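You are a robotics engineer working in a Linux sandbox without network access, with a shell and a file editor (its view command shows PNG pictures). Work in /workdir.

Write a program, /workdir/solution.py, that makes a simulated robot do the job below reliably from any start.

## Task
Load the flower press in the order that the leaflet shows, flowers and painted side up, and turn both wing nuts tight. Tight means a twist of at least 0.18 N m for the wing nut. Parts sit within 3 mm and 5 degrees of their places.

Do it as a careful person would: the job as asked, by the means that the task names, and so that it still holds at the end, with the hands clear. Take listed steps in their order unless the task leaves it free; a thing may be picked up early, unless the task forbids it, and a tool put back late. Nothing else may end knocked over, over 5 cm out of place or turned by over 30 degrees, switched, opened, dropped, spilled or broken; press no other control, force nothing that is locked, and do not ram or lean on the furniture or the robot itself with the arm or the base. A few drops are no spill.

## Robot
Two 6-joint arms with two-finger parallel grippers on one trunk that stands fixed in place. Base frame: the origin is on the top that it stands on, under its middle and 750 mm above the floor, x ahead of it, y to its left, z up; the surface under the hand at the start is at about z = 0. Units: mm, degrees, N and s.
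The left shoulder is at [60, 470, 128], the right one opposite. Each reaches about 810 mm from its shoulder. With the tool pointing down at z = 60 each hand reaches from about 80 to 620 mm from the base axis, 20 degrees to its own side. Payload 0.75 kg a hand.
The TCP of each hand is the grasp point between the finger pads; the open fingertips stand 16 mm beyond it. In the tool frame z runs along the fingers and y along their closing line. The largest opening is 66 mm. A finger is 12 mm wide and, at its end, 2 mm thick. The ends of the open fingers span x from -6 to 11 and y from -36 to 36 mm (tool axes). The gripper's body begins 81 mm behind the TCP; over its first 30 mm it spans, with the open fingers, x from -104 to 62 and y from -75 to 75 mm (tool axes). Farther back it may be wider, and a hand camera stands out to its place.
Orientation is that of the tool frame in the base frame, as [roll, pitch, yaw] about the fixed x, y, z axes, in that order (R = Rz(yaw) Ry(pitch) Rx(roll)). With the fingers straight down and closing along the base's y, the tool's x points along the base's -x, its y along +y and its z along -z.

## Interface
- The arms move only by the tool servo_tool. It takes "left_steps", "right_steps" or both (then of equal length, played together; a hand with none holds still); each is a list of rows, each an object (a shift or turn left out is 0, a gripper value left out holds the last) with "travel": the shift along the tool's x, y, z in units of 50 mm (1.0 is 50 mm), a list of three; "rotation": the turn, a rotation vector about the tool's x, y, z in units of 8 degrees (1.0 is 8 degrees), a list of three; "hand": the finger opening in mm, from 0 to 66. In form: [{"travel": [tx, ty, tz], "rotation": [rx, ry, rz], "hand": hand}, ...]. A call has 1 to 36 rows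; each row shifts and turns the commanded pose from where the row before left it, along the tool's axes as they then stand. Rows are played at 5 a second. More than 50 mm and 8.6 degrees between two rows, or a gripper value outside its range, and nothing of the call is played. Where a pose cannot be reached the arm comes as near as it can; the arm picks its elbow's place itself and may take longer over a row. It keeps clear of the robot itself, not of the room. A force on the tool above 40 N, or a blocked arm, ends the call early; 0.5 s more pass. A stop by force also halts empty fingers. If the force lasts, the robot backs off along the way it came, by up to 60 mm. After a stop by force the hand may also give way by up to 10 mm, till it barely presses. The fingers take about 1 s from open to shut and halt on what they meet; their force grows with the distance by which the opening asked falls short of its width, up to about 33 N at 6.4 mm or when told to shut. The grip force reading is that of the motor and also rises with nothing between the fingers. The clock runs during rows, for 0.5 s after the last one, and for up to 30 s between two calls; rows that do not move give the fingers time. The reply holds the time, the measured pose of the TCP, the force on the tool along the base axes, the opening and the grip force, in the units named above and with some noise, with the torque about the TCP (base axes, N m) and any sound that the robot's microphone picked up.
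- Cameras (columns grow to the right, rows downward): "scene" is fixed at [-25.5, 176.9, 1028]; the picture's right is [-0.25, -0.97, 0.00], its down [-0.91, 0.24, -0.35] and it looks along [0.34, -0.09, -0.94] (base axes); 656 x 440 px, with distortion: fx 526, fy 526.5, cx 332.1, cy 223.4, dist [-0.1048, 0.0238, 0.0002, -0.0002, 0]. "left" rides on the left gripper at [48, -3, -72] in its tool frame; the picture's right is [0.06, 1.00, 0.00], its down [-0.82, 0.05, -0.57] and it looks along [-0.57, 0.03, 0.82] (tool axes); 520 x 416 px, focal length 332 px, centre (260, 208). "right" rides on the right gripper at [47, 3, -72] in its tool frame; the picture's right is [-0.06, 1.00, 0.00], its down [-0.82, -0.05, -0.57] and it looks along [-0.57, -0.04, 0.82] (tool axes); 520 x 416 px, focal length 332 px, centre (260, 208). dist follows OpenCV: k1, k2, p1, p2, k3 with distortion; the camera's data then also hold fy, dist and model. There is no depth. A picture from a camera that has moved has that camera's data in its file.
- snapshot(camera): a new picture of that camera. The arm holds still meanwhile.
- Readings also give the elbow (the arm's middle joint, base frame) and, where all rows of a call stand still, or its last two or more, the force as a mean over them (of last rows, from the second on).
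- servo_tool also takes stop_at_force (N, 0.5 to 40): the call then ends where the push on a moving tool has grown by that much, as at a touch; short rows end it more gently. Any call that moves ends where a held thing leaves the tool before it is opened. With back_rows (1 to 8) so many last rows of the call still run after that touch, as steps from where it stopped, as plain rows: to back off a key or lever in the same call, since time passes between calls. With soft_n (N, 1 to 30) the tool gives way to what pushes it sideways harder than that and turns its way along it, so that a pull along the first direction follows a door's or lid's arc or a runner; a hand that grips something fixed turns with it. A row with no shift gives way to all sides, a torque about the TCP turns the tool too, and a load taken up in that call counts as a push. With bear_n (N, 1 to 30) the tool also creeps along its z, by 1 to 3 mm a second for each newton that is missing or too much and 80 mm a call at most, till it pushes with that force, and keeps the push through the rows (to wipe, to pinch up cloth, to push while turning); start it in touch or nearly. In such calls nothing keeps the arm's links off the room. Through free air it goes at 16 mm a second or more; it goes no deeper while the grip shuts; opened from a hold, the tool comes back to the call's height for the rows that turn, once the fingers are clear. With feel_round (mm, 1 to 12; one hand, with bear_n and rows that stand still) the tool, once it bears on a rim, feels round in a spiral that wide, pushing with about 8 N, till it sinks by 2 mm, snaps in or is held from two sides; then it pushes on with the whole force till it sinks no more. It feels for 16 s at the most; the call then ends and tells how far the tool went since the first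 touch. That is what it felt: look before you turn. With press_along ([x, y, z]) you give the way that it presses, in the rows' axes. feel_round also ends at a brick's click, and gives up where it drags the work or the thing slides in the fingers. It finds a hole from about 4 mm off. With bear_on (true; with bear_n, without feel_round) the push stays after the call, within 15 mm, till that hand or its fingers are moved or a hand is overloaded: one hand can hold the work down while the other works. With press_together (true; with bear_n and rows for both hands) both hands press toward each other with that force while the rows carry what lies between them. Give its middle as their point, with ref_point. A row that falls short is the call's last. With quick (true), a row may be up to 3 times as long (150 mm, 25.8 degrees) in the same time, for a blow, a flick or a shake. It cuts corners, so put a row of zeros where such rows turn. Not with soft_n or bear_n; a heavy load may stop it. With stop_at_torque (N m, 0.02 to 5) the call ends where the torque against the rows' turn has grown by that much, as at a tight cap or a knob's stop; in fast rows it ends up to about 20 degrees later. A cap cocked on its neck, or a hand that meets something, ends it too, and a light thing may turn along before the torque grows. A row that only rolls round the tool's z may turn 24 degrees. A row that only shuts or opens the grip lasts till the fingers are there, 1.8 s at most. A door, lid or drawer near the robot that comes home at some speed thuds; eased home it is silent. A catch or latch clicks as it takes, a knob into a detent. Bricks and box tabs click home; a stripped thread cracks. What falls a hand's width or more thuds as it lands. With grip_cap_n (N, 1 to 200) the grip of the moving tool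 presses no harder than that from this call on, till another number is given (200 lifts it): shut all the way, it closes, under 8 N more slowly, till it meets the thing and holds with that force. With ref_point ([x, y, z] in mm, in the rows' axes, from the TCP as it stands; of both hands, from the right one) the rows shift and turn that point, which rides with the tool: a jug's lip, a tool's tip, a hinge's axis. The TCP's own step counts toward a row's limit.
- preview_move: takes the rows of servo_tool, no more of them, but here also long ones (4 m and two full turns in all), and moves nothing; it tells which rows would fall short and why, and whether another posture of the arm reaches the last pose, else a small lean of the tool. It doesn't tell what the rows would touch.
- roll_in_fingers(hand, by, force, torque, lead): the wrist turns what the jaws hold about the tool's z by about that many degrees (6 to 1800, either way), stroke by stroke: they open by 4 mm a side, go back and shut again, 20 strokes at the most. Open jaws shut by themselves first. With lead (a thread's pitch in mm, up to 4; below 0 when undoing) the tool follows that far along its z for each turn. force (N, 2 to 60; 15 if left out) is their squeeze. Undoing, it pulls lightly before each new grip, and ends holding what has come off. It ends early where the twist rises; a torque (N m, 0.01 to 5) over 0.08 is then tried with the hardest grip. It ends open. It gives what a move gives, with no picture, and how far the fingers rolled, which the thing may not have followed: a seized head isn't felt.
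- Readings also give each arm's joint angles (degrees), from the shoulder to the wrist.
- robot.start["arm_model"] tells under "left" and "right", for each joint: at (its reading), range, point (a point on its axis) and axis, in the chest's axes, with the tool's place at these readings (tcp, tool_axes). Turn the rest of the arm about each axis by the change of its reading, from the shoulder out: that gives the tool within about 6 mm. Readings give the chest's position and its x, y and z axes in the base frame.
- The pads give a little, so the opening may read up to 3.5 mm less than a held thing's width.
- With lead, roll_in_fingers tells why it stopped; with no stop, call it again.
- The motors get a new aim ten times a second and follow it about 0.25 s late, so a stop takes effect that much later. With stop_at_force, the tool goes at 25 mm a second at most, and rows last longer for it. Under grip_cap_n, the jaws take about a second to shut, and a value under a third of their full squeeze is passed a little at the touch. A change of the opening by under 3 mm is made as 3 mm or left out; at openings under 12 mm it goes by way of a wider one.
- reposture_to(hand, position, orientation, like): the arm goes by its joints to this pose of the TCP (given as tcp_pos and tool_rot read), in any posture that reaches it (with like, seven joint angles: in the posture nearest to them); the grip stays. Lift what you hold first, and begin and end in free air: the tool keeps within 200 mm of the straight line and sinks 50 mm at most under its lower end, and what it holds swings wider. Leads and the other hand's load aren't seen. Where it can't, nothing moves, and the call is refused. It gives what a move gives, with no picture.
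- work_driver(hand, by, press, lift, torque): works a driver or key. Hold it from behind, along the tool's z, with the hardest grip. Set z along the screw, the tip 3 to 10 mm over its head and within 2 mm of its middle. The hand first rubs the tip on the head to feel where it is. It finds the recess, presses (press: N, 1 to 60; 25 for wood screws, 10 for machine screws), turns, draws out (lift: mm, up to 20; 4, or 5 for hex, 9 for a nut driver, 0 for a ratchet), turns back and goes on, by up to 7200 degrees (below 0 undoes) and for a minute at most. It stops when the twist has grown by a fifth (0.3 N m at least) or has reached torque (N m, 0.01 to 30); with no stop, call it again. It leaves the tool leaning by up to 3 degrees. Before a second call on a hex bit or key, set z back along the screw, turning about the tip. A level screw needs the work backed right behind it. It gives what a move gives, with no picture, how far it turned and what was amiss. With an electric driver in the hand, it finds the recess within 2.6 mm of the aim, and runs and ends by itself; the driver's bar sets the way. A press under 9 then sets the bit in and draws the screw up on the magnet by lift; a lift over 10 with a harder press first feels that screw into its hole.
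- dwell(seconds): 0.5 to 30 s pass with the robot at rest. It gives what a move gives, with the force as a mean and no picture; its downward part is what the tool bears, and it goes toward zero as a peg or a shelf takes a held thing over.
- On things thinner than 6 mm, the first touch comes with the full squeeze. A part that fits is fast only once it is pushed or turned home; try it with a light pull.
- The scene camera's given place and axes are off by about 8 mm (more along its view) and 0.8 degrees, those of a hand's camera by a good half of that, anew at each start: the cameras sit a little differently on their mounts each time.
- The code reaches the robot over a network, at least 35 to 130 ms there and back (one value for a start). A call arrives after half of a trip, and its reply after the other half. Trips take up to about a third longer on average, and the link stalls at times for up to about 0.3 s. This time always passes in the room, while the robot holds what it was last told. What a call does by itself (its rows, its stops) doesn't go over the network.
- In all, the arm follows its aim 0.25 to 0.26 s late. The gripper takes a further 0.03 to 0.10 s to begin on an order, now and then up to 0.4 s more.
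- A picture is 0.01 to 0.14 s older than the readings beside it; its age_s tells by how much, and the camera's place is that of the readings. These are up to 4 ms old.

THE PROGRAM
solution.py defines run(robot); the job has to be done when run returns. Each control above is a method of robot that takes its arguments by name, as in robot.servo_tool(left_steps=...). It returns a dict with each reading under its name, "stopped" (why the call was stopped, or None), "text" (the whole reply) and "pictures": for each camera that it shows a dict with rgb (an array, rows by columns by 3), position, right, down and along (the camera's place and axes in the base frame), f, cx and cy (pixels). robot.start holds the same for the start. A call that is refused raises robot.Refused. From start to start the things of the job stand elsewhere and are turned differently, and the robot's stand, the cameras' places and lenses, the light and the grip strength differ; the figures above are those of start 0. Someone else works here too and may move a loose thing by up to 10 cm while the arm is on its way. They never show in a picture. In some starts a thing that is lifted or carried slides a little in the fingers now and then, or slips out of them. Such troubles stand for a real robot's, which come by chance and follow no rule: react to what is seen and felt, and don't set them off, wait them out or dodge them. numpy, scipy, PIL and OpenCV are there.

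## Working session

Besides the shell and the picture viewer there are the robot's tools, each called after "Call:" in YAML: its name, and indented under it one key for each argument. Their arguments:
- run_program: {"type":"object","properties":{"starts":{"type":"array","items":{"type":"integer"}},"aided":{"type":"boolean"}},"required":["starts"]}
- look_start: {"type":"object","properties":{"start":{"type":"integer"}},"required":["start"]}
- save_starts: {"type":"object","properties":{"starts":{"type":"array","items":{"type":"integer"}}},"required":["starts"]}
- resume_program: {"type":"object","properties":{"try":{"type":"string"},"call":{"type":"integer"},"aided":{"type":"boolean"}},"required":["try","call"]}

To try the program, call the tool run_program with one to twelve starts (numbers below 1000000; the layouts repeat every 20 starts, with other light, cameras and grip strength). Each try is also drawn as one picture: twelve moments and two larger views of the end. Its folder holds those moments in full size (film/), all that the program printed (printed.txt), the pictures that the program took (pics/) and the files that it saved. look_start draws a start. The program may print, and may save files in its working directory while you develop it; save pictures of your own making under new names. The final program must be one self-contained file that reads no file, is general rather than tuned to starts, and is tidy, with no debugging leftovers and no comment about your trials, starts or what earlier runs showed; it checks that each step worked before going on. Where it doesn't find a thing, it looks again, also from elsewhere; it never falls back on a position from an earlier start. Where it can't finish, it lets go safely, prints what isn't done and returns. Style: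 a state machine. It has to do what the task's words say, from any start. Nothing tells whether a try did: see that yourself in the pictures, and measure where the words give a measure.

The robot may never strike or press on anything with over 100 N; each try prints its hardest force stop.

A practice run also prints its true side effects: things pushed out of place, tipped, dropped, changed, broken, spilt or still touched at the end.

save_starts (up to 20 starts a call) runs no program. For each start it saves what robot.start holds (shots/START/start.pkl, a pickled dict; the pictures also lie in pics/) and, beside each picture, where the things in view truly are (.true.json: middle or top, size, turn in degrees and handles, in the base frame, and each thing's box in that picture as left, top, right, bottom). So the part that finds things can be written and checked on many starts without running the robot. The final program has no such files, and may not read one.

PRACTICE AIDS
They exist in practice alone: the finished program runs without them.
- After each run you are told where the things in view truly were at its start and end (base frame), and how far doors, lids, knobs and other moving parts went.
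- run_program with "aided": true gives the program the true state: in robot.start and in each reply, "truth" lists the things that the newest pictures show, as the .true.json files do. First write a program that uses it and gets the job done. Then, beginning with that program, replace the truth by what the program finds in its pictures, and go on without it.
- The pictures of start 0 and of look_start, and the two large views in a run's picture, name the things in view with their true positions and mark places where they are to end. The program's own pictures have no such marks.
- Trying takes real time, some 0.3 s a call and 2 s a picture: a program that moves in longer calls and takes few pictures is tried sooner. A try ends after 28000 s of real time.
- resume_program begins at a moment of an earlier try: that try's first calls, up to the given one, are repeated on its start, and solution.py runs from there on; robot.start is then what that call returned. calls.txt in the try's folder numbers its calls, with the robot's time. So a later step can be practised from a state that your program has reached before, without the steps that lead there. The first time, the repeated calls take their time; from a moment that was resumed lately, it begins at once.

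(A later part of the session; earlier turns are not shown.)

```bash
cd /workdir; cat src/a_head.py src/e_job.py
```

```text
"""Loads the flower press in the leaflet's order and tightens both wing nuts.

Lengths are in mm, angles in degrees. A pose is a 4 x 4 matrix. "Read" poses are those the motors
report; "true" poses include the joint and camera errors, which each arm measures with its own camera.
"""
import collections
import itertools

import cv2
import numpy as np
from scipy.optimize import linear_sum_assignment

# Parts
PLATE_LENGTH, PLATE_WIDTH, HOLE_X, HOLE_R = 170.0, 52.0, 68.0, 3.4
THICKNESS = {"card": 4.0, "lavender": 4.0, "fern": 4.0, "daisy": 4.0, "board": 10.0, "spacer": 13.0, "washer": 2.0,
             "nut": 16.5}
RING_RADIUS = {"spacer": 10.0, "washer": 10.8}
RING_BEVEL = {"spacer": 0.75, "washer": 0.3}
BASE_LENGTH, BASE_WIDTH, BASE_TOP, BASE_SIDE = 209.0, 83.3, 14.2, 10.5
BOLT_R, BOLT_TOP = 3.0, 80.0
# A wing nut's frame lies midway between its wing tips, with y along the wings.
HUB_R, HUB_TOP, HUB_MIDDLE, WING_HALF, NUT_MIDDLE, NUT_SPAN, PITCH = 6.8, -7.2, -11.8, 1.6, -6.5, 36.8, 1.0
WING = np.array([(6, -14.9), (9.4, -13.9), (17.4, -4.2), (18.4, 0.3), (16.1, 4), (11.9, 4.1), (8.1, -0.4), (5.3, -6.7)])
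RAIL_TOP, TRAY_FLOOR, TRAY_RIM = 14.0, 5.0, 12.0

# Hand, in the tool frame. The finger's outline is given from its inner face at the tip.
FINGER = np.array([[13.8, 12.4, -10.0], [8.2, 1.8, 16.1], [8.2, 0.2, 16.1], [-1.5, 0.1, 15.9], [-15.8, 4.0, -25.0]])
TIP_X, TIP_Z, PAD_X, OPEN = 3.3, 16.0, 2.5, 66.0
TRAVEL_Z = 125.0
HAND_BOXES = [((-120, -26, -137), (-40, 26, -92)), ((-25, -78, -97), (25, 78, -71)), ((20, -15, -92), (62, 15, -69)),
              ((-30, -58, -72), (30, 58, -30)), ((-45, -45, -265), (45, 45, -97))]
HAND_POINTS = np.array([point for low, high in HAND_BOXES for point in itertools.product(*np.linspace(low, high, 3).T)])

# The leaflet is a standing tent card. Its frame lies in the middle of its front foot, with x toward its back.
LEAFLET_WIDTH, LEAFLET_HEIGHT, LEAFLET_LEAN = 420.0, 265.0, 28.0

# Both hands reach both bolts from straight above only while the base lies along x at this place.
WORK_X, BASE_GYRATION = 270.0, 105.0

# A nut is run down in full strokes for this many degrees, then in steps till the wrist reads this twist (N m).
# The reading includes the wrist's friction, so it is set well above the 0.18 N m asked for.
FREE_RUN, TIGHT = 1600.0, 0.42
# Where the wing tips lie along the tool's z in a turning grip: there they catch in the fingers' hollows.
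NUT_DEPTH = -8.0

# Joint friction: the middle and the half width of the band of commands in which a joint stays put.
BAND_MIDDLE = np.array([0.0, -0.35, 0.15, 0.1, -0.1, 0.0])
BAND = np.array([0.4, 0.7, -0.8, 0.35, 0.5, 0.4])
SHOULDER = np.eye(6)[1]

X, Y, Z = np.eye(3)
UPSIDE_DOWN = np.diag([-1.0, 1.0, -1.0])


class Trouble(Exception):
    """A step did not work out."""


# ---------------------------------------------------------------- geometry

def rot(vector):
    return cv2.Rodrigues(np.radians(np.asarray(vector, float)))[0]


def rotvec(matrix):
    return np.degrees(cv2.Rodrigues(np.ascontiguousarray(matrix[:3, :3]))[0].ravel())


def frame(rotation=None, position=(0, 0, 0)):
    pose = np.eye(4)
    if rotation is not None:
        pose[:3, :3] = rotation
    pose[:3, 3] = position
    return pose


def shift(x=0.0, y=0.0, z=0.0):
    return frame(None, (x, y, z))


def turn(axis, angle):
    return frame(rot(np.asarray(axis, float) * angle))


def flat(x, y, z, yaw):
    return frame(rot(Z * yaw), (x, y, z))


def twist(six):
    return frame(rot(six[3:]), six[:3])


def untwist(pose):
    return np.r_[pose[:3, 3], rotvec(pose)]


def inv(pose):
    return frame(pose[:3, :3].T, -pose[:3, :3].T @ pose[:3, 3])


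def apply(pose, points):
    return np.asarray(points, float) @ pose[:3, :3].T + pose[:3, 3]


def unit(vector):
    return vector / (np.linalg.norm(vector, axis=-1, keepdims=True) + 1e-12)


def heading(pose):
    return np.degrees(np.arctan2(pose[1, 0], pose[0, 0]))


def tilt(pose):
    return np.degrees(np.arccos(np.clip(pose[2, 2], -1, 1)))


def wrap(angle, period=360.0):
    return (angle + period / 2) % period - period / 2


def levelled(pose, z, near):
    """A pose laid level at height z, and turned by half a turn if that brings its heading closer to near."""
    return flat(*pose[:2, 3], z, near + wrap(heading(pose) - near, 180))


def apart(a, b):
    """Level distance between two poses."""
    return np.linalg.norm(a[:2, 3] - b[:2, 3])


def pointing_down(position, yaw, pitch=0.0):
    """A tool pose whose camera faces along the heading yaw; pitch turns its gaze toward the vertical."""
    return frame(rot(Z * yaw) @ rot(Y * pitch) @ UPSIDE_DOWN, position)


def astride(point, across, down, depth):
    """The tool pose that closes along across, points as near to down as it can, and has a point at this depth."""
    down = unit(down - across * (across @ down))
    return frame(np.c_[np.cross(across, down), across, down], point) @ shift(-PAD_X, 0, -depth)


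def above_floor(pose, opening, floor):
    """A tool pose drawn back along the fingers, if need be, till their tips clear this height."""
    tips = apply(pose, [(x, y, TIP_Z) for x in FINGER[2:4, 0] for y in (opening / 2, -opening / 2)])
    return pose @ shift(z=max(0.0, floor - tips[:, 2].min()) / pose[2, 2])


def gauss_newton(residuals, x, rounds, step=0.01):
    """Minimises the sum of squares of what residuals(x) gives; returns x and the normal matrix."""
    for _ in range(rounds):
        r = residuals(x)
        jac = np.stack([(residuals(x + e * step) - r) / step for e in np.eye(len(x))], 1)
        normal = jac.T @ jac + 1e-9 * np.eye(len(x))
        x = x - np.linalg.solve(normal, jac.T @ r)
    return x, normal


class Chain:
    """The kinematics of one arm."""

    MOVING = [0, 1, 3, 4, 5, 6]

    def __init__(self, start, side):
        model = start["arm_model"][side]
        chest = frame(np.array(start["chest axes"]).T, start["chest position"])
        self.home = np.array(model["at"])[self.MOVING]
        self.limits = np.array(model["range"])[self.MOVING]
        self.points = apply(chest, np.array(model["point"])[self.MOVING])
        self.axes = unit(np.array(model["axis"])[self.MOVING] @ chest[:3, :3].T)
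        self.tool = read_pose(start, side)
        self.shoulder = self.points[1]

    def forward(self, q):
        """The tool's pose, and each joint's axis and a point on it."""
        pose, axes, points = np.eye(4), [], []
        for axis, point, angle in zip(self.axes, self.points, q - self.home):
            axes.append(pose[:3, :3] @ axis)
            points.append(pose[:3, :3] @ point + pose[:3, 3])
            rotation = rot(axis * angle)
            pose = pose @ frame(rotation, point - rotation @ point)
        return pose @ self.tool, np.array(axes), np.array(points)

    def pose(self, q):
        return self.forward(q)[0]

    def jacobian(self, q):
        pose, axes, points = self.forward(q)
        return pose, np.vstack([np.radians(np.cross(axes, pose[:3, 3] - points)).T, axes.T])

    def inverse(self, pose, q=None):
        """Joint angles for a pose, elbow up and wrist unflipped unless q says otherwise; None if there are none."""
        seeded = q is not None
        if not seeded:
            q = self.home * [1, 1, 1, 0, 1, 1]
            way, was = pose[:2, 3] - self.shoulder[:2], self.tool[:2, 3] - self.shoulder[:2]
            q[0] += self.axes[0, 2] * wrap(np.degrees(np.arctan2(way[1], way[0]) - np.arctan2(was[1], was[0])))
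            rest = self.pose(q)[:3, :3].T @ pose[:3, :3]
            spin = np.degrees(np.arctan2(rest[1, 0] - rest[0, 1], rest[0, 0] + rest[1, 1]))
            q[5] += spin * np.sign(self.axes[5] @ self.tool[:3, 2])
        for _ in range(40):
            now, jac = self.jacobian(q)
            error = np.r_[pose[:3, 3] - now[:3, 3], rotvec(pose[:3, :3] @ now[:3, :3].T)]
            if np.abs(error).max() < 2e-3:
                return q if seeded else np.r_[q[:5], wrap(q[5])]
            change = np.linalg.solve(jac.T @ jac + 1e-6 * np.eye(6), jac.T @ error)
            q = q + change * min(1.0, 20 / np.abs(change).max())
        return None

    def margin(self, q):
        """Degrees left to the nearest joint limit, stretched elbow or straight wrist."""
        if q is None:
            return -1e3
        return min((q - self.limits[:, 0]).min(), (self.limits[:, 1] - q).min(), q[2] - 12, q[4] - 12)


def read_pose(reply, side):
    roll, pitch, yaw = reply[side + "_tool_rot"]
    return frame(rot(Z * yaw) @ rot(Y * pitch) @ rot(X * roll), reply[side + "_tcp_pos"])


def camera_pose(picture):
    u, _, vt = np.linalg.svd(np.array([picture["right"], picture["down"], picture["along"]], float).T)
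    return frame(u @ vt, picture["position"])


# ---------------------------------------------------------------- the work

def trailing(base, end, targets, steps=12):
    """The ways (x, y, heading) that the base takes when one bolt is dragged straight to each of the targets."""
    lever = end * HOLE_X
    bolt = apply(base, X * lever)[:2]
    step, yaw, path = (targets - bolt) / steps, np.full(len(targets), np.radians(heading(base))), []
    for count in range(1, steps + 1):
        yaw = yaw + (np.cos(yaw) * step[:, 1] - np.sin(yaw) * step[:, 0]) * lever / (BASE_GYRATION ** 2 + lever ** 2)
        path.append(np.c_[bolt + count * step - lever * np.c_[np.cos(yaw), np.sin(yaw)], np.degrees(yaw)])


class Bench:
    """Both hands, the press, and the skills that the states are made of."""

    def __init__(self, robot):
        self.link = Link(robot)
        self.left = Hand(self.link, "left", ["card"])
        self.right = Hand(self.link, "right", ["lavender", "fern", "daisy", "board"])
        self.hands = [self.left, self.right]
        self.left.other, self.right.other = self.right, self.left
        self.base = self.home = self.lane = None
        self.stack, self.covered = 0.0, [0.0, 0.0]
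        self.turned = {1: 0.0, -1: 0.0}

    def use(self, hand):
        """Clears the middle of the table for this hand."""
        hand.other.stand_by()
        return hand

    # The base

    def base_in(self, view, search=True):
        """Finds the base in a view and keeps its pose; returns the fit, or None."""
        outline, fit = base_outline(self.stack, self.covered), None
        if view and self.base is not None:
            fit = view.locate(outline, self.base, 10, 6)
        if view and not (fit and fit.good(0.66)):
            fit = view.base(self.stack, self.covered) if search else None
        if fit:
            self.base = levelled(fit.pose, BASE_TOP, 0.0 if self.base is None else heading(self.base))
        return fit

    def find_base(self, hand):
        self.use(hand)
        spots = [(315, 0, 0), (315, -70, 30), (315, 70, -30), (230, 0, -50), (400, 0, 0)]
        for x, y, swing in ([] if self.base is None else [(*self.base[:2, 3], 0)]) + spots:
            if self.base_in(hand.view_from((x, y, 15), hand.outward((x, y)) + swing, 310)):
                return self.base
        raise Trouble("the base is not to be seen")

    def align_arms(self, seen):
        """Turns each arm's picture of the table about its first joint till both agree on the base."""
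        def residuals(angles):
            a, b = (hand.swivelled(angle) @ pose for hand, angle, pose in zip(self.hands, angles, seen))
            return np.r_[(a - b)[:2, 3], wrap(heading(a) - heading(b), 180) / 0.3, angles / 2]

        for hand, angle, pose in zip(self.hands, gauss_newton(residuals, np.zeros(2), 2)[0], seen):
            hand.errors[0] += angle
            hand.things = {name: hand.swivelled(angle) @ place for name, place in hand.things.items()}
            self.base = levelled(hand.swivelled(angle) @ pose, BASE_TOP, heading(self.base))

    def plan_drag(self):
        """The hand, the bolt and the base's way that bring it nearest to the work place, clear of the trays."""
        grid, plans = np.arange(-120, 121, 4.0), []
        for hand, end in itertools.product(self.hands, (1, -1)):
            bolt, shoulder = apply(self.base, X * end * HOLE_X)[:2], hand.chain.shoulder[:2]
            if np.linalg.norm(bolt - shoulder) < 565:
                targets = bolt + np.array([(x, y) for x in grid for y in grid])
                path = trailing(self.base, end, targets[np.linalg.norm(targets - shoulder, axis=1) < 560])
                x, y, yaw = path.transpose(2, 0, 1)
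                half = BASE_LENGTH / 2 * abs(np.sin(np.radians(yaw))) + BASE_WIDTH / 2 * abs(np.cos(np.radians(yaw)))
                over = np.maximum(y + half - self.lane[0], self.lane[1] - y + half).clip(0) + (WORK_X - 40 - x).clip(0)
                cost = ((x[-1] - WORK_X) ** 2 + y[-1] ** 2 + (1.7 * wrap(yaw[-1], 180)) ** 2
                        + (20 * (over - over[0].min()).clip(0).max(0)) ** 2 + 0.01 * np.linalg.norm(bolt - shoulder))
                plans.append((cost.min(), hand, end, path[:, cost.argmin()]))
        if not plans:
            raise Trouble("the base is out of reach")
        return min(plans, key=lambda plan: plan[0])[1:]

    def base_near(self, pose, distance, angle):
        return apart(self.base, pose) < distance and abs(wrap(heading(self.base) - heading(pose), 180)) < angle

    def bolt(self, end, height=0.0):
        """The pose of the far (1) or the near (-1) bolt at this height over the base's top."""
        return levelled(self.base, BASE_TOP + height, 0) @ shift(end * HOLE_X)

    def drag_base(self):
        """Drags the base by a bolt toward the work place."""
        hand, end, path = self.plan_drag()
        self.use(hand)
        bolt = apply(self.base, [end * HOLE_X, 0, self.stack + TIP_Z + 6])
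        grasp = pointing_down(bolt, hand.outward(bolt)) @ shift(-TIP_X)
        hand.travel(grasp, step=25, hand=40.0)
        if hand.grip(0) > 2:
            self.home = self.base if self.home is None else self.home
            hand.move(*(flat(x, y, BASE_TOP, yaw) @ inv(self.base) @ grasp for x, y, yaw in path), step=12)
            self.base = flat(*path[-1, :2], BASE_TOP, path[-1, 2])
        hand.grip(40)
        hand.travel(shift(z=TRAVEL_Z - hand.pose[2, 3]) @ hand.pose, hand=OPEN)
        self.find_base(hand)

    def slide_press(self, goal):
        """Takes the loaded press by its board, turns it and slides it to a pose."""
        hand = min(self.hands, key=lambda hand: max(apart(end, shift(*hand.chain.shoulder)) for end in (goal, self.base)))
        self.find_base(hand)
        self.home = self.base if self.home is None else self.home
        swing, middle = wrap(heading(goal) - heading(self.base)), self.base[:3, 3]
        yaw = heading(levelled(self.base, 0, hand.outward(middle) - swing / 2))
        grasp = pointing_down(middle + Z * (self.stack - THICKNESS["board"] + 1 + TIP_Z), yaw) @ shift(-TIP_X)
        hand.travel(shift(z=50) @ grasp, hand=OPEN)
        hand.touch_down(grasp, 20, (4, 2, 5))
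        if abs(hand.grip(0) - PLATE_WIDTH + 1.5) > 3.5:
            raise Trouble("the press was missed")
        held = inv(self.base) @ shift(z=3) @ grasp
        hand.move(self.base @ turn(Z, swing) @ held, goal @ held, step=12, rest=2)
        self.base = levelled(hand.pose @ inv(held), BASE_TOP, heading(goal))
        hand.grip(OPEN)
        hand.back_out()
        self.find_base(hand)

    def study_base(self):
        """Calibrates both arms on the base, and learns how to turn the watcher's sight of it into the worker's."""
        near, aside = {}, {}
        for hand in self.hands:
            self.use(hand)
            name, middle, yaw = ("base", len(hand.sightings)), self.base[:3, 3], wrap(heading(self.base), 180)
            views = [hand.view_from(middle, yaw - hand.sign * swing, 240, 15) for swing in (180, 90)]
            for back in (100, 60):
                hand.travel(pointing_down((middle[0] - back, middle[1], TRAVEL_Z), yaw), rest=3)
                views.append(hand.look())
            hand.stand_by()
            views.append(hand.look())
            hand.doubt = 3.0
            fits = [self.base_in(view, search=False) for view in views]
            if not all(fits[2:]):
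                raise Trouble("the base is not where it was")
            for view, fit in zip(views, fits):
                if fit:
                    hand.note(view, name, BASE_TOP, fit)
            hand.calibrate()
            hand.doubt = 1.0
            near[hand], aside[hand] = views[2:4], views[4]
        self.align_arms([self.sight(near[hand]) for hand in self.hands])
        for hand in self.hands:
            hand.hearsay = self.sight(near[hand]) @ inv(self.sight([aside[hand.other]]))

    def sight(self, views):
        """The base's pose as a mean over views that show it."""
        poses = [self.base for view in views if self.base_in(view, search=False)]
        if not poses:
            raise Trouble("the base is not where it was")
        return flat(*np.mean([pose[:3, 3] for pose in poses], 0), heading(poses[0]) + np.mean(
            [wrap(heading(pose) - heading(poses[0])) for pose in poses]))

    def watch(self, hand):
        """The base's pose for a working hand, as the other hand sees it; its x axis points away from the robot."""
        return levelled(hand.hearsay @ self.sight([hand.other.look()]), BASE_TOP, 0)
```

```bash
cd /workdir; cat src/f_plates.py src/h_states.py src/d_hand.py
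```

```text
    # Onto the bolts

    def thread(self, hand, kind, held, end=0):
        """Brings a held part down over the bolt at one end (1 or -1), or a plate over both (0)."""
        height = BOLT_TOP + THICKNESS[kind]
        holes = [0 * X] if end else [X * HOLE_X, -X * HOLE_X]
        spread = (0.7, 0.7, 4, 0.7, 3, 0.1) if end else (3, 0.7, 4, 0.5, 3, 0.7)
        hand.travel(self.bolt(end, height + 20 - BASE_TOP) @ inv(held), height=110, rest=2)
        for x, y in ((0, 0), (0, 0), (-1.2, 0), (1.2, 0), (0, 1), (0, -1), (-2.2, 0), (2.2, 0)):
            if hand.opening < 5:
                raise Trouble(f"the {kind} has slipped out")
            held = hand.look().held(kind, held, spread).pose
            about = rotvec(frame(UPSIDE_DOWN) @ held)
            level = frame(UPSIDE_DOWN @ rot(about * [0, 0.7 * (abs(about[1]) > 6), 1]), held[:3, 3])
            on_tips = self.watch(hand) @ shift(end * HOLE_X + 0.5 + x, y, height - BASE_TOP) @ inv(level)
            command = hand.hover(shift(z=7) @ on_tips, (1.0, 1.0, 5), 0 if end else 1.2, rounds=6)
            self.hook("hover", hand, on_tips, held)
            command = hand.sink(command, (hand.pose - on_tips)[2, 3] + (7 if kind == "washer" else 11), quiver=1.3)
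            spread = (2, 0.7, 4, 0.7, 12, 0.1) if end else spread
            fit = hand.look().held(kind, held, spread)
            sunk = height - apply(hand.pose @ fit.pose, holes)[:, 2]
            self.hook("end", hand, on_tips, sunk, fit)
            if 3.5 < sunk.min() < (11 if kind == "nut" else 30):
                return on_tips
            hand.rise(command, 20)
        raise Trouble(f"the {kind} does not go onto the bolts")

    def release(self, hand, on_tips, level, opening):
        """Lowers the fingertips along the bolts to this height, lets go and rises."""
        low = shift(z=level + TIP_Z - on_tips[2, 3]) @ on_tips
        hand.move(low, step=8)
        hand.let_go(opening)
        hand.move(shift(z=TRAVEL_Z - low[2, 3]) @ low, rest=2)

    def push_home(self, hand, kind, end):
        """Presses a part that hangs on the bolts down, with the fingertips astride the bolt or in the plate's middle."""
        top = self.bolt(end, self.stack + self.covered[end < 0] * abs(end) + THICKNESS[kind] + 1 + TIP_Z)
        pose = pointing_down(top[:3, 3], heading(top)) @ shift(-TIP_X)
        above = shift(z=BOLT_TOP + 14 + TIP_Z - pose[2, 3]) @ pose
        hand.travel(above, hand=13.0)
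        hand.hover(above, (1.5, 1.2, 4))
        hand.move(pose, step=5)
        hand.back_out()

    def in_place(self, hand, kind, end):
        """Whether a part is seen to lie on top of what the press holds so far."""
        for distance, swing in ((0, 0), (220, 0), (240, -60)):
            pose = self.bolt(end, self.stack + self.covered[end < 0] * abs(end) + THICKNESS[kind])
            if not distance:
                view = hand.look()
            elif end:
                view = hand.view_from(pose[:3, 3], swing * hand.sign, distance - 90, 25)
            else:
                view = hand.view_from(pose[:3, 3], (swing - 30) * hand.sign, distance)
            if view and (view.shows_ring if end else view.shows_plate)(kind, pose):
                return True
        return False

    # Plates

    def loose_plates(self, hand, kind):
        """Rough poses of loose plates of this kind: first those seen before, then what a new search finds."""
        for name in sorted((name for name in hand.things if name[0] == kind), key=lambda name: hand.things[name][0, 3]):
            yield hand.things.pop(name)
        for view in hand.sweep([(340, 290)], 330):
            yield from (fit.pose for fit in view.plates(kind)
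                        if apart(fit.pose, self.base) > 25 and self.link.clear(fit.pose[:3, 3], 0))

    def pick_plate(self, hand, kind):
        """Takes a plate by its long edges; returns its pose in the tool's frame, or None if the hand finds none."""
        for rough in self.loose_plates(hand, kind):
            rough = levelled(rough, rough[2, 3], hand.outward(rough[:3, 3]) - hand.sign * 70)
            view = hand.view_from(rough[:3, 3], heading(rough), 200)
            fit = view.locate(plate_outline(kind), rough, 8, 6) if view else Fit(None)
            self.hook("plate", hand, fit, rough, view, kind)
            if not fit.good(0.7) or view.plate_kind(fit.pose) != kind:
                continue
            on_rails = fit.pose[2, 3] - THICKNESS[kind] > RAIL_TOP - 5
            plate = levelled(fit.pose, RAIL_TOP + THICKNESS[kind] if on_rails else fit.pose[2, 3], heading(rough))
            floor = TRAY_FLOOR if on_rails else max(-1.0, plate[2, 3] - THICKNESS[kind] - 2)
            grasp = pointing_down((*plate[:2, 3], floor + TIP_Z), heading(plate)) @ shift(-TIP_X)
            if not hand.reaches(shift(z=30) @ grasp):
                continue
            hand.move(shift(z=30) @ grasp, step=25, rest=1)
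            fit = hand.look().locate(plate_outline(kind), plate)
            self.hook("close", hand, fit, plate)
            if not fit.good(0.55) or apart(fit.pose, plate) > 6:
                continue
            if on_rails:
                hand.hover(shift(z=1) @ grasp, (3, 2, 2), 1.0, rounds=3)
            else:
                hand.touch_down(grasp, 15, (3, 2, 5))
            held = inv(hand.pose) @ plate
            hand.take(kind, PLATE_WIDTH, 20)
            hand.move(hand.raised(grasp, TRAVEL_Z))
            return frame(UPSIDE_DOWN, held[:3, 3] * [1, 0, 1])
        return None

    # Spacers and washers

    def find_ring(self, hand, kind):
        """The pose of a loose spacer or washer, measured from two sides, and a view of it from above."""
        for view in hand.sweep([(320, 410), (450, 400), (320, 280)], 270, 20):
            for rough in sorted(view.rings(kind, 15), key=lambda fit: -fit.share):
                spot = rough.pose[:3, 3]
                if not rough.good(0.55, 25) or min(apart(rough.pose, self.bolt(end)) for end in (1, -1)) < 40:
                    continue
                views = [hand.view_from(spot, hand.outward(spot), 170, pitch) for pitch in (-5, 20)]
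                near = [fit.pose for fit in views[1].rings(kind, 15) if apart(fit.pose, rough.pose) < 12] if all(views) else []
                if near:
                    fit = triangulate(views, ring_outline(kind), shift(*near[0][:3, 3]), (5, 5, 5, 1, 1, 0.1), (9, 6, 4, 3, 3))
                    self.hook("ring", hand, fit, views, kind)
                    if fit.good(0.75, 70):
                        return shift(*fit.pose[:3, 3]), views[1]
        return None, None

    def pick_ring(self, hand, kind):
        """Takes a spacer or a washer; returns its pose in the tool's frame, or None if the hand finds none."""
        ring, view = self.find_ring(hand, kind)
        if ring is None:
            return None
        radius, outward = RING_RADIUS[kind], hand.outward(ring[:3, 3])
        swing = min(range(-90, 91, 15), key=lambda swing: abs(swing) / 600 + sum(
            view.clutter(ring @ turn(Z, outward + swing) @ shift(0, s * (radius + 6.5), -5), 16, 9) for s in (1, -1)))
        floor = max(ring[2, 3] - (13 if kind == "spacer" else 11), -1.0)
        grasp = pointing_down((*ring[:2, 3], floor + TIP_Z), outward + swing) @ shift(-TIP_X)
        hand.travel(shift(z=30) @ grasp, height=70, step=25, hand=2 * radius + 16)
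        hand.touch_down(grasp, 21, (1.5, 2, 5))
        held = inv(hand.pose) @ ring
        hand.take(kind, 2 * radius)
        self.hook("gripped", hand, swing, held, hand.opening)
        hand.move(shift(z=25) @ grasp, step=10)
        return frame(UPSIDE_DOWN, held[:3, 3] * [1, 0, 1])


# ---------------------------------------------------------------- the state machine

class Job(Bench):
    """Each state is a method that does one step, checks it, and returns the next state."""

    def __init__(self, robot):
        super().__init__(robot)
        self.parts, self.loose = None, [-1, 1, -1]
        self.studied, self.released = None, None
        self.carrier, self.held, self.nut_tries = self.right, None, 0

    def run(self, state):
        troubles = collections.Counter()
        while state:
            try:
                self.hook("state", None, state.__name__, self)
                state = state()
            except (Trouble, self.link.robot.Refused) as trouble:
                print(f"{state.__name__}: {trouble}")
                self.hook("trouble", None, state.__name__, trouble)
                stage = (len(self.parts or ()), len(self.loose))
                troubles[stage] += 1
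                self.clear_hands()
                state = None if troubles[stage] > 5 else self.check_base if self.parts is not None else self.survey
        self.clear_hands()
        print("Not done: " + ", ".join(self.undone()) if self.undone() else "The press is loaded and tight.")

    def clear_hands(self):
        """Lets go safely, and takes both hands away from the work."""
        for hand in self.hands[::-1]:
            for step in (hand.empty, hand.stand_by):
                try:
                    step()
                except (Trouble, self.link.robot.Refused) as trouble:
                    print(f"clearing the {hand.side} hand: {trouble}")

    def undone(self):
        if self.parts is None:
            return ["everything"]
        return ([f"fit a {kind}" for kind, _ in self.parts] + ["tighten a nut" for _ in self.loose]
                + ["put the press back"] * (self.home is not None and not self.base_near(self.home, 25, 15)))

    def next_step(self):
        if self.parts and self.parts[0][0] == "nut":
            return self.fit_nut if self.released else self.fetch_nut
        if self.parts:
            return self.fit_part
        return self.tighten if self.loose else self.put_back

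    def survey(self):
        seen = []
        for hand in self.hands:
            self.use(hand).survey()
            seen.append(self.find_base(hand))
        self.align_arms(seen)
        self.lane = [hand.sign * min(hand.sign * pose[1, 3] - 105 for pose in hand.things.values()) for hand in self.hands]
        return self.read

    def read(self):
        views, middle = [], np.array([630.0, 0, 0])
        for hand, aside in ((self.right, -40), (self.left, 80), (self.right, -90), (self.left, 0), (self.right, 30)):
            place = np.array([300, hand.sign * 50, 200])
            way = middle + Y * aside - place
            self.use(hand).travel(pointing_down(place, np.degrees(np.arctan2(way[1], way[0])), -45), rest=2)
            views.append(hand.look())
            leaflet, score = locate_leaflet(views)
            order = read_leaflet(views, leaflet) if score > 0.6 else None
            self.hook("leaflet", hand, untwist(leaflet), score, order)
            if score > 0.6:
                self.link.leaflet, middle = leaflet, apply(leaflet, X * 90)
            if order:
                self.parts = [(kind, 0) for kind in order] + list(itertools.product(("spacer", "washer", "nut"), (1, -1)))
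                return self.fetch_base
        raise Trouble("the leaflet cannot be read")

    def check_base(self):
        self.find_base(self.left if self.base[1, 3] > 0 else self.right)
        return self.fetch_base if self.parts or self.loose else self.put_back

    def fetch_base(self):
        slack = 1.0 if self.studied is None else 1.7
        for _ in range(8):
            if self.base_near(shift(WORK_X), 13 * slack, 9 * slack):
                return self.study
            if any(self.covered):
                self.slide_press(levelled(shift(WORK_X), BASE_TOP, heading(self.base)))
            else:
                self.drag_base()
        raise Trouble("the base does not come to the work place")

    def study(self):
        if self.parts and (self.studied is None or not self.base_near(self.studied, 25, 12)):
            self.study_base()
            self.studied = self.base
        return self.next_step()

    def fit_part(self):
        """Fits the next plate, spacer or washer."""
        kind, end = self.parts[0]
        hand = self.left if kind in ("card", "spacer") else self.right
        if self.released is None:
            for hand in (hand, hand.other):
                held = (self.pick_ring if end else self.pick_plate)(self.use(hand), kind)
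                if held is not None:
                    break
            else:
                raise Trouble(f"no loose {kind} is to be seen")
            on_tips = self.thread(hand, kind, held, end)
            self.released = kind
            self.release(hand, on_tips, BASE_TOP + self.stack + {"spacer": 1, "washer": 5}.get(kind, -1), 36 if end else OPEN)
        if not self.in_place(self.use(hand), kind, end):
            self.push_home(hand, kind, end)
            if not self.in_place(hand, kind, end):
                self.released = None
                raise Trouble(f"the {kind} is not in its place")
        if end:
            self.covered[end < 0] += THICKNESS[kind]
        else:
            self.stack += THICKNESS[kind]
        self.parts, self.released = self.parts[1:], None
        return self.next_step()

    def fetch_nut(self):
        """Takes an upright nut by its wings and a lying one by its hub; one that lies awkwardly is first laid aside."""
        for hand in sorted((self.right, self.left), key=lambda hand: not hand.glints):
            nut, view = self.find_nut(self.use(hand))
            if nut is not None:
                break
        else:
            raise Trouble("no loose wing nut is to be seen")
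        self.carrier, self.nut_tries = hand, self.nut_tries + 1
        if self.nut_tries > 9:
            raise Trouble("the wing nut cannot be taken")
        if tilt(nut) > 55 and self.nut_tries % 3:
            self.held = self.take_by_hub(hand, nut, view)
            if self.held is not None:
                return self.pass_nut
        self.held = self.take_by_wings(hand, nut, 200 if tilt(nut) < 30 else 6)
        if tilt(nut) < 30 and self.held is not None:
            return self.fit_nut
        self.lay_aside(hand, nut, view)
        return self.fetch_nut

    def pass_nut(self):
        self.held = self.hand_over(self.carrier, self.held)
        self.carrier = self.carrier.other
        if self.held is None:
            raise Trouble("the wing nut sits askew in the fingers")
        return self.fit_nut

    def fit_nut(self):
        hand, (kind, end) = self.use(self.carrier), self.parts[0]
        if self.released is None:
            self.thread(hand, kind, self.held, end)
            self.released = kind
            hand.let_go(50)
            hand.back_out()
        nut, self.released = self.nut_on(hand, end), None
        if nut is None:
            raise Trouble("the wing nut is not on its bolt")
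        self.covered[end < 0] += THICKNESS[kind]
        self.parts, self.nut_tries = self.parts[1:], 0
        return self.next_step()

    def tighten(self):
        hand, end, nut = self.right, self.loose[0], None
        hand.stand_by()
        self.hold_press(hand.other, -end)
        for _ in range(26):
            if nut is None:
                nut = self.nut_on(hand, end)
            if nut is None:
                self.covered[end < 0] -= THICKNESS["nut"]
                self.parts, self.turned[end] = [("nut", end)], 0.0
                raise Trouble("a wing nut has left its bolt")
            nut = self.meet_nut(hand, nut)
            if nut is not None:
                nut, tight = self.stroke_nut(hand, nut, end)
                if tight:
                    self.loose.pop(0)
                    self.clear_hands()
                    return self.check_base
        raise Trouble("a wing nut does not get tight")

    def put_back(self):
        for _ in range(3):
            if self.home is None or self.base_near(self.home, 25, 15):
                return None
            self.slide_press(self.home)
        raise Trouble("the press does not go back to its place")


def run(robot):
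    job = Job(robot)
    job.run(job.survey)


# ---------------------------------------------------------------- what a hand knows

class Hand(Arm):
    """An arm, what it holds, and the poses of the plates as its own camera has found them."""

    def __init__(self, link, side, kinds):
        super().__init__(link, side)
        self.kinds, self.things, self.glints, self.vain_sweeps = kinds, {}, [], 0
        self.hearsay, self.taken_from = np.eye(4), None

    def stand_by(self):
        """Goes to the pose beside the work place from which this hand watches while the other one works."""
        pose = pointing_down((WORK_X, self.sign * 205, 200), -self.sign * 90)
        if np.abs(untwist(inv(pose) @ self.pose)).max() > 15:
            self.travel(pose, hand=OPEN, rest=2)

    def take(self, name, width, force=200):
        """Closes the fingers on a thing of this width."""
        if not -5.5 < self.grip(0, force) - width < 3.5:
            raise Trouble(f"the {name} was missed")
        self.taken_from = self.pose

    def let_go(self, opening):
        self.taken_from = None
        self.grip(opening)

    def back_out(self, height=TRAVEL_Z):
        """Draws the hand back along its fingers up to this height."""
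        pose = self.pose
        for way in np.arange(min(120.0, (pose[2, 3] - height) / min(pose[2, 2], -0.5)), 8, -12):
            if self.chain.margin(self.solve(pose @ shift(z=-way))) > 0:
                self.move(pose @ shift(z=-way), step=20)
                return

    def empty(self):
        """Puts what the hand holds back where it came from, and lifts the hand clear."""
        place, self.taken_from = self.taken_from, None
        if place is not None and self.opening > 5:
            self.back_out()
            self.travel(shift(z=25) @ place)
            self.touch_down(place, 15, (2, 2, 5))
            self.glints.insert(0, place[:3, 3] * [1, 1, 0] + 8 * Z)
        self.grip(min(OPEN, self.opening + 16) if self.opening > 1.5 else 0)
        self.back_out()

    def find_fingers(self):
        for x, y in ((150, 170), (110, 200), (130, 140), (180, 120)):
            self.travel(pointing_down((x, self.sign * y, 130), 0, 20), hand=OPEN, rest=2)
            if self.measure_fingers(self.look()):
                return
        raise Trouble(f"the {self.side} camera does not see its fingers")

    def view_from(self, spot, yaw, distance, pitch=20.0, lean=0.0):
        """Looks at a spot, more aslant than asked if the reach requires it; None if even that fails."""
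        spot = np.asarray(spot, float)
        for less in range(0, 41, 5):
            pose = self.gaze(spot, yaw, distance, pitch - less)
            pose = shift(*spot) @ turn(rot(Z * yaw) @ X, lean) @ shift(*-spot) @ pose
            if self.reaches(pose, 8):
                self.travel(pose, hand=OPEN, rest=2)
                return self.look()
        return None

    def sweep(self, spots, distance=300.0, pitch=15.0):
        """Views of these spots, which are given for the left side, and then of the rest of this hand's side."""
        rest = ((330, 130), (170, 200), (470, 250), (470, 420), (230, 450), (350, 560), (420, 0), (200, 0))
        for x, y in (*spots, *rest):
            spot = (x, self.sign * y, 12)
            view = self.view_from(spot, self.outward(spot) + (0, 50, -50)[self.vain_sweeps % 3], distance, pitch)
            if view:
                yield view
        self.vain_sweeps += 1

    def take_stock(self, view, search):
        """Notes the plates on the tray in a view, and calibrates the arm on them."""
        if search:
            found = [(kind, fit) for kind in self.kinds for fit in view.plates(kind) if fit.pose[0, 3] < 520]
        else:
            found = [(kind, view.locate(plate_outline(kind), pose, 8, 4)) for (kind, _), pose in self.things.items()
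                     if view.share(view.free, pose, PLATE_LENGTH, PLATE_WIDTH)[1] > 0.6]
        for kind, fit in found:
            if fit.good(0.7, 50):
                name = next((name for name, pose in self.things.items() if name[0] == kind
                             and apart(pose, fit.pose) < 35), (kind, len(self.sightings)))
                self.note(view, name, RAIL_TOP + THICKNESS[kind], fit)
        if self.sightings:
            self.things = self.calibrate()[0]
            self.doubt = max(1.0, 15 / len({id(sighting[0]) for sighting in self.sightings}) ** 1.5)

    def survey(self):
        """Finds the plates on this hand's tray, and measures the arm's errors on them."""
        self.errors, self.doubt, self.sightings, self.things = np.zeros(14), 15.0, [], {}
        self.find_fingers()
        tray = np.array([340.0, self.sign * 275, 15])
        views = [(0, 340, 25, 0), (-60, 290, 20, 8), (60, 290, 20, -8), (120, 250, 5, 8), (0, 250, 0, 0), (-120, 250, 5, -8)]
        for count, (swing, distance, pitch, lean) in enumerate(views):
            view = self.view_from(tray, self.outward(tray) + swing, distance, pitch, lean)
            if view:
                self.take_stock(view, search=count < 3 or not self.things)
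        if not self.things:
            raise Trouble(f"the {self.side} hand finds no plates")

    def swivelled(self, angle):
        """The move that a turn of the whole arm about its first joint gives to all it has seen."""
        foot = self.chain.points[0]
        return shift(*foot) @ turn(self.chain.axes[0], angle) @ shift(*-foot)
```

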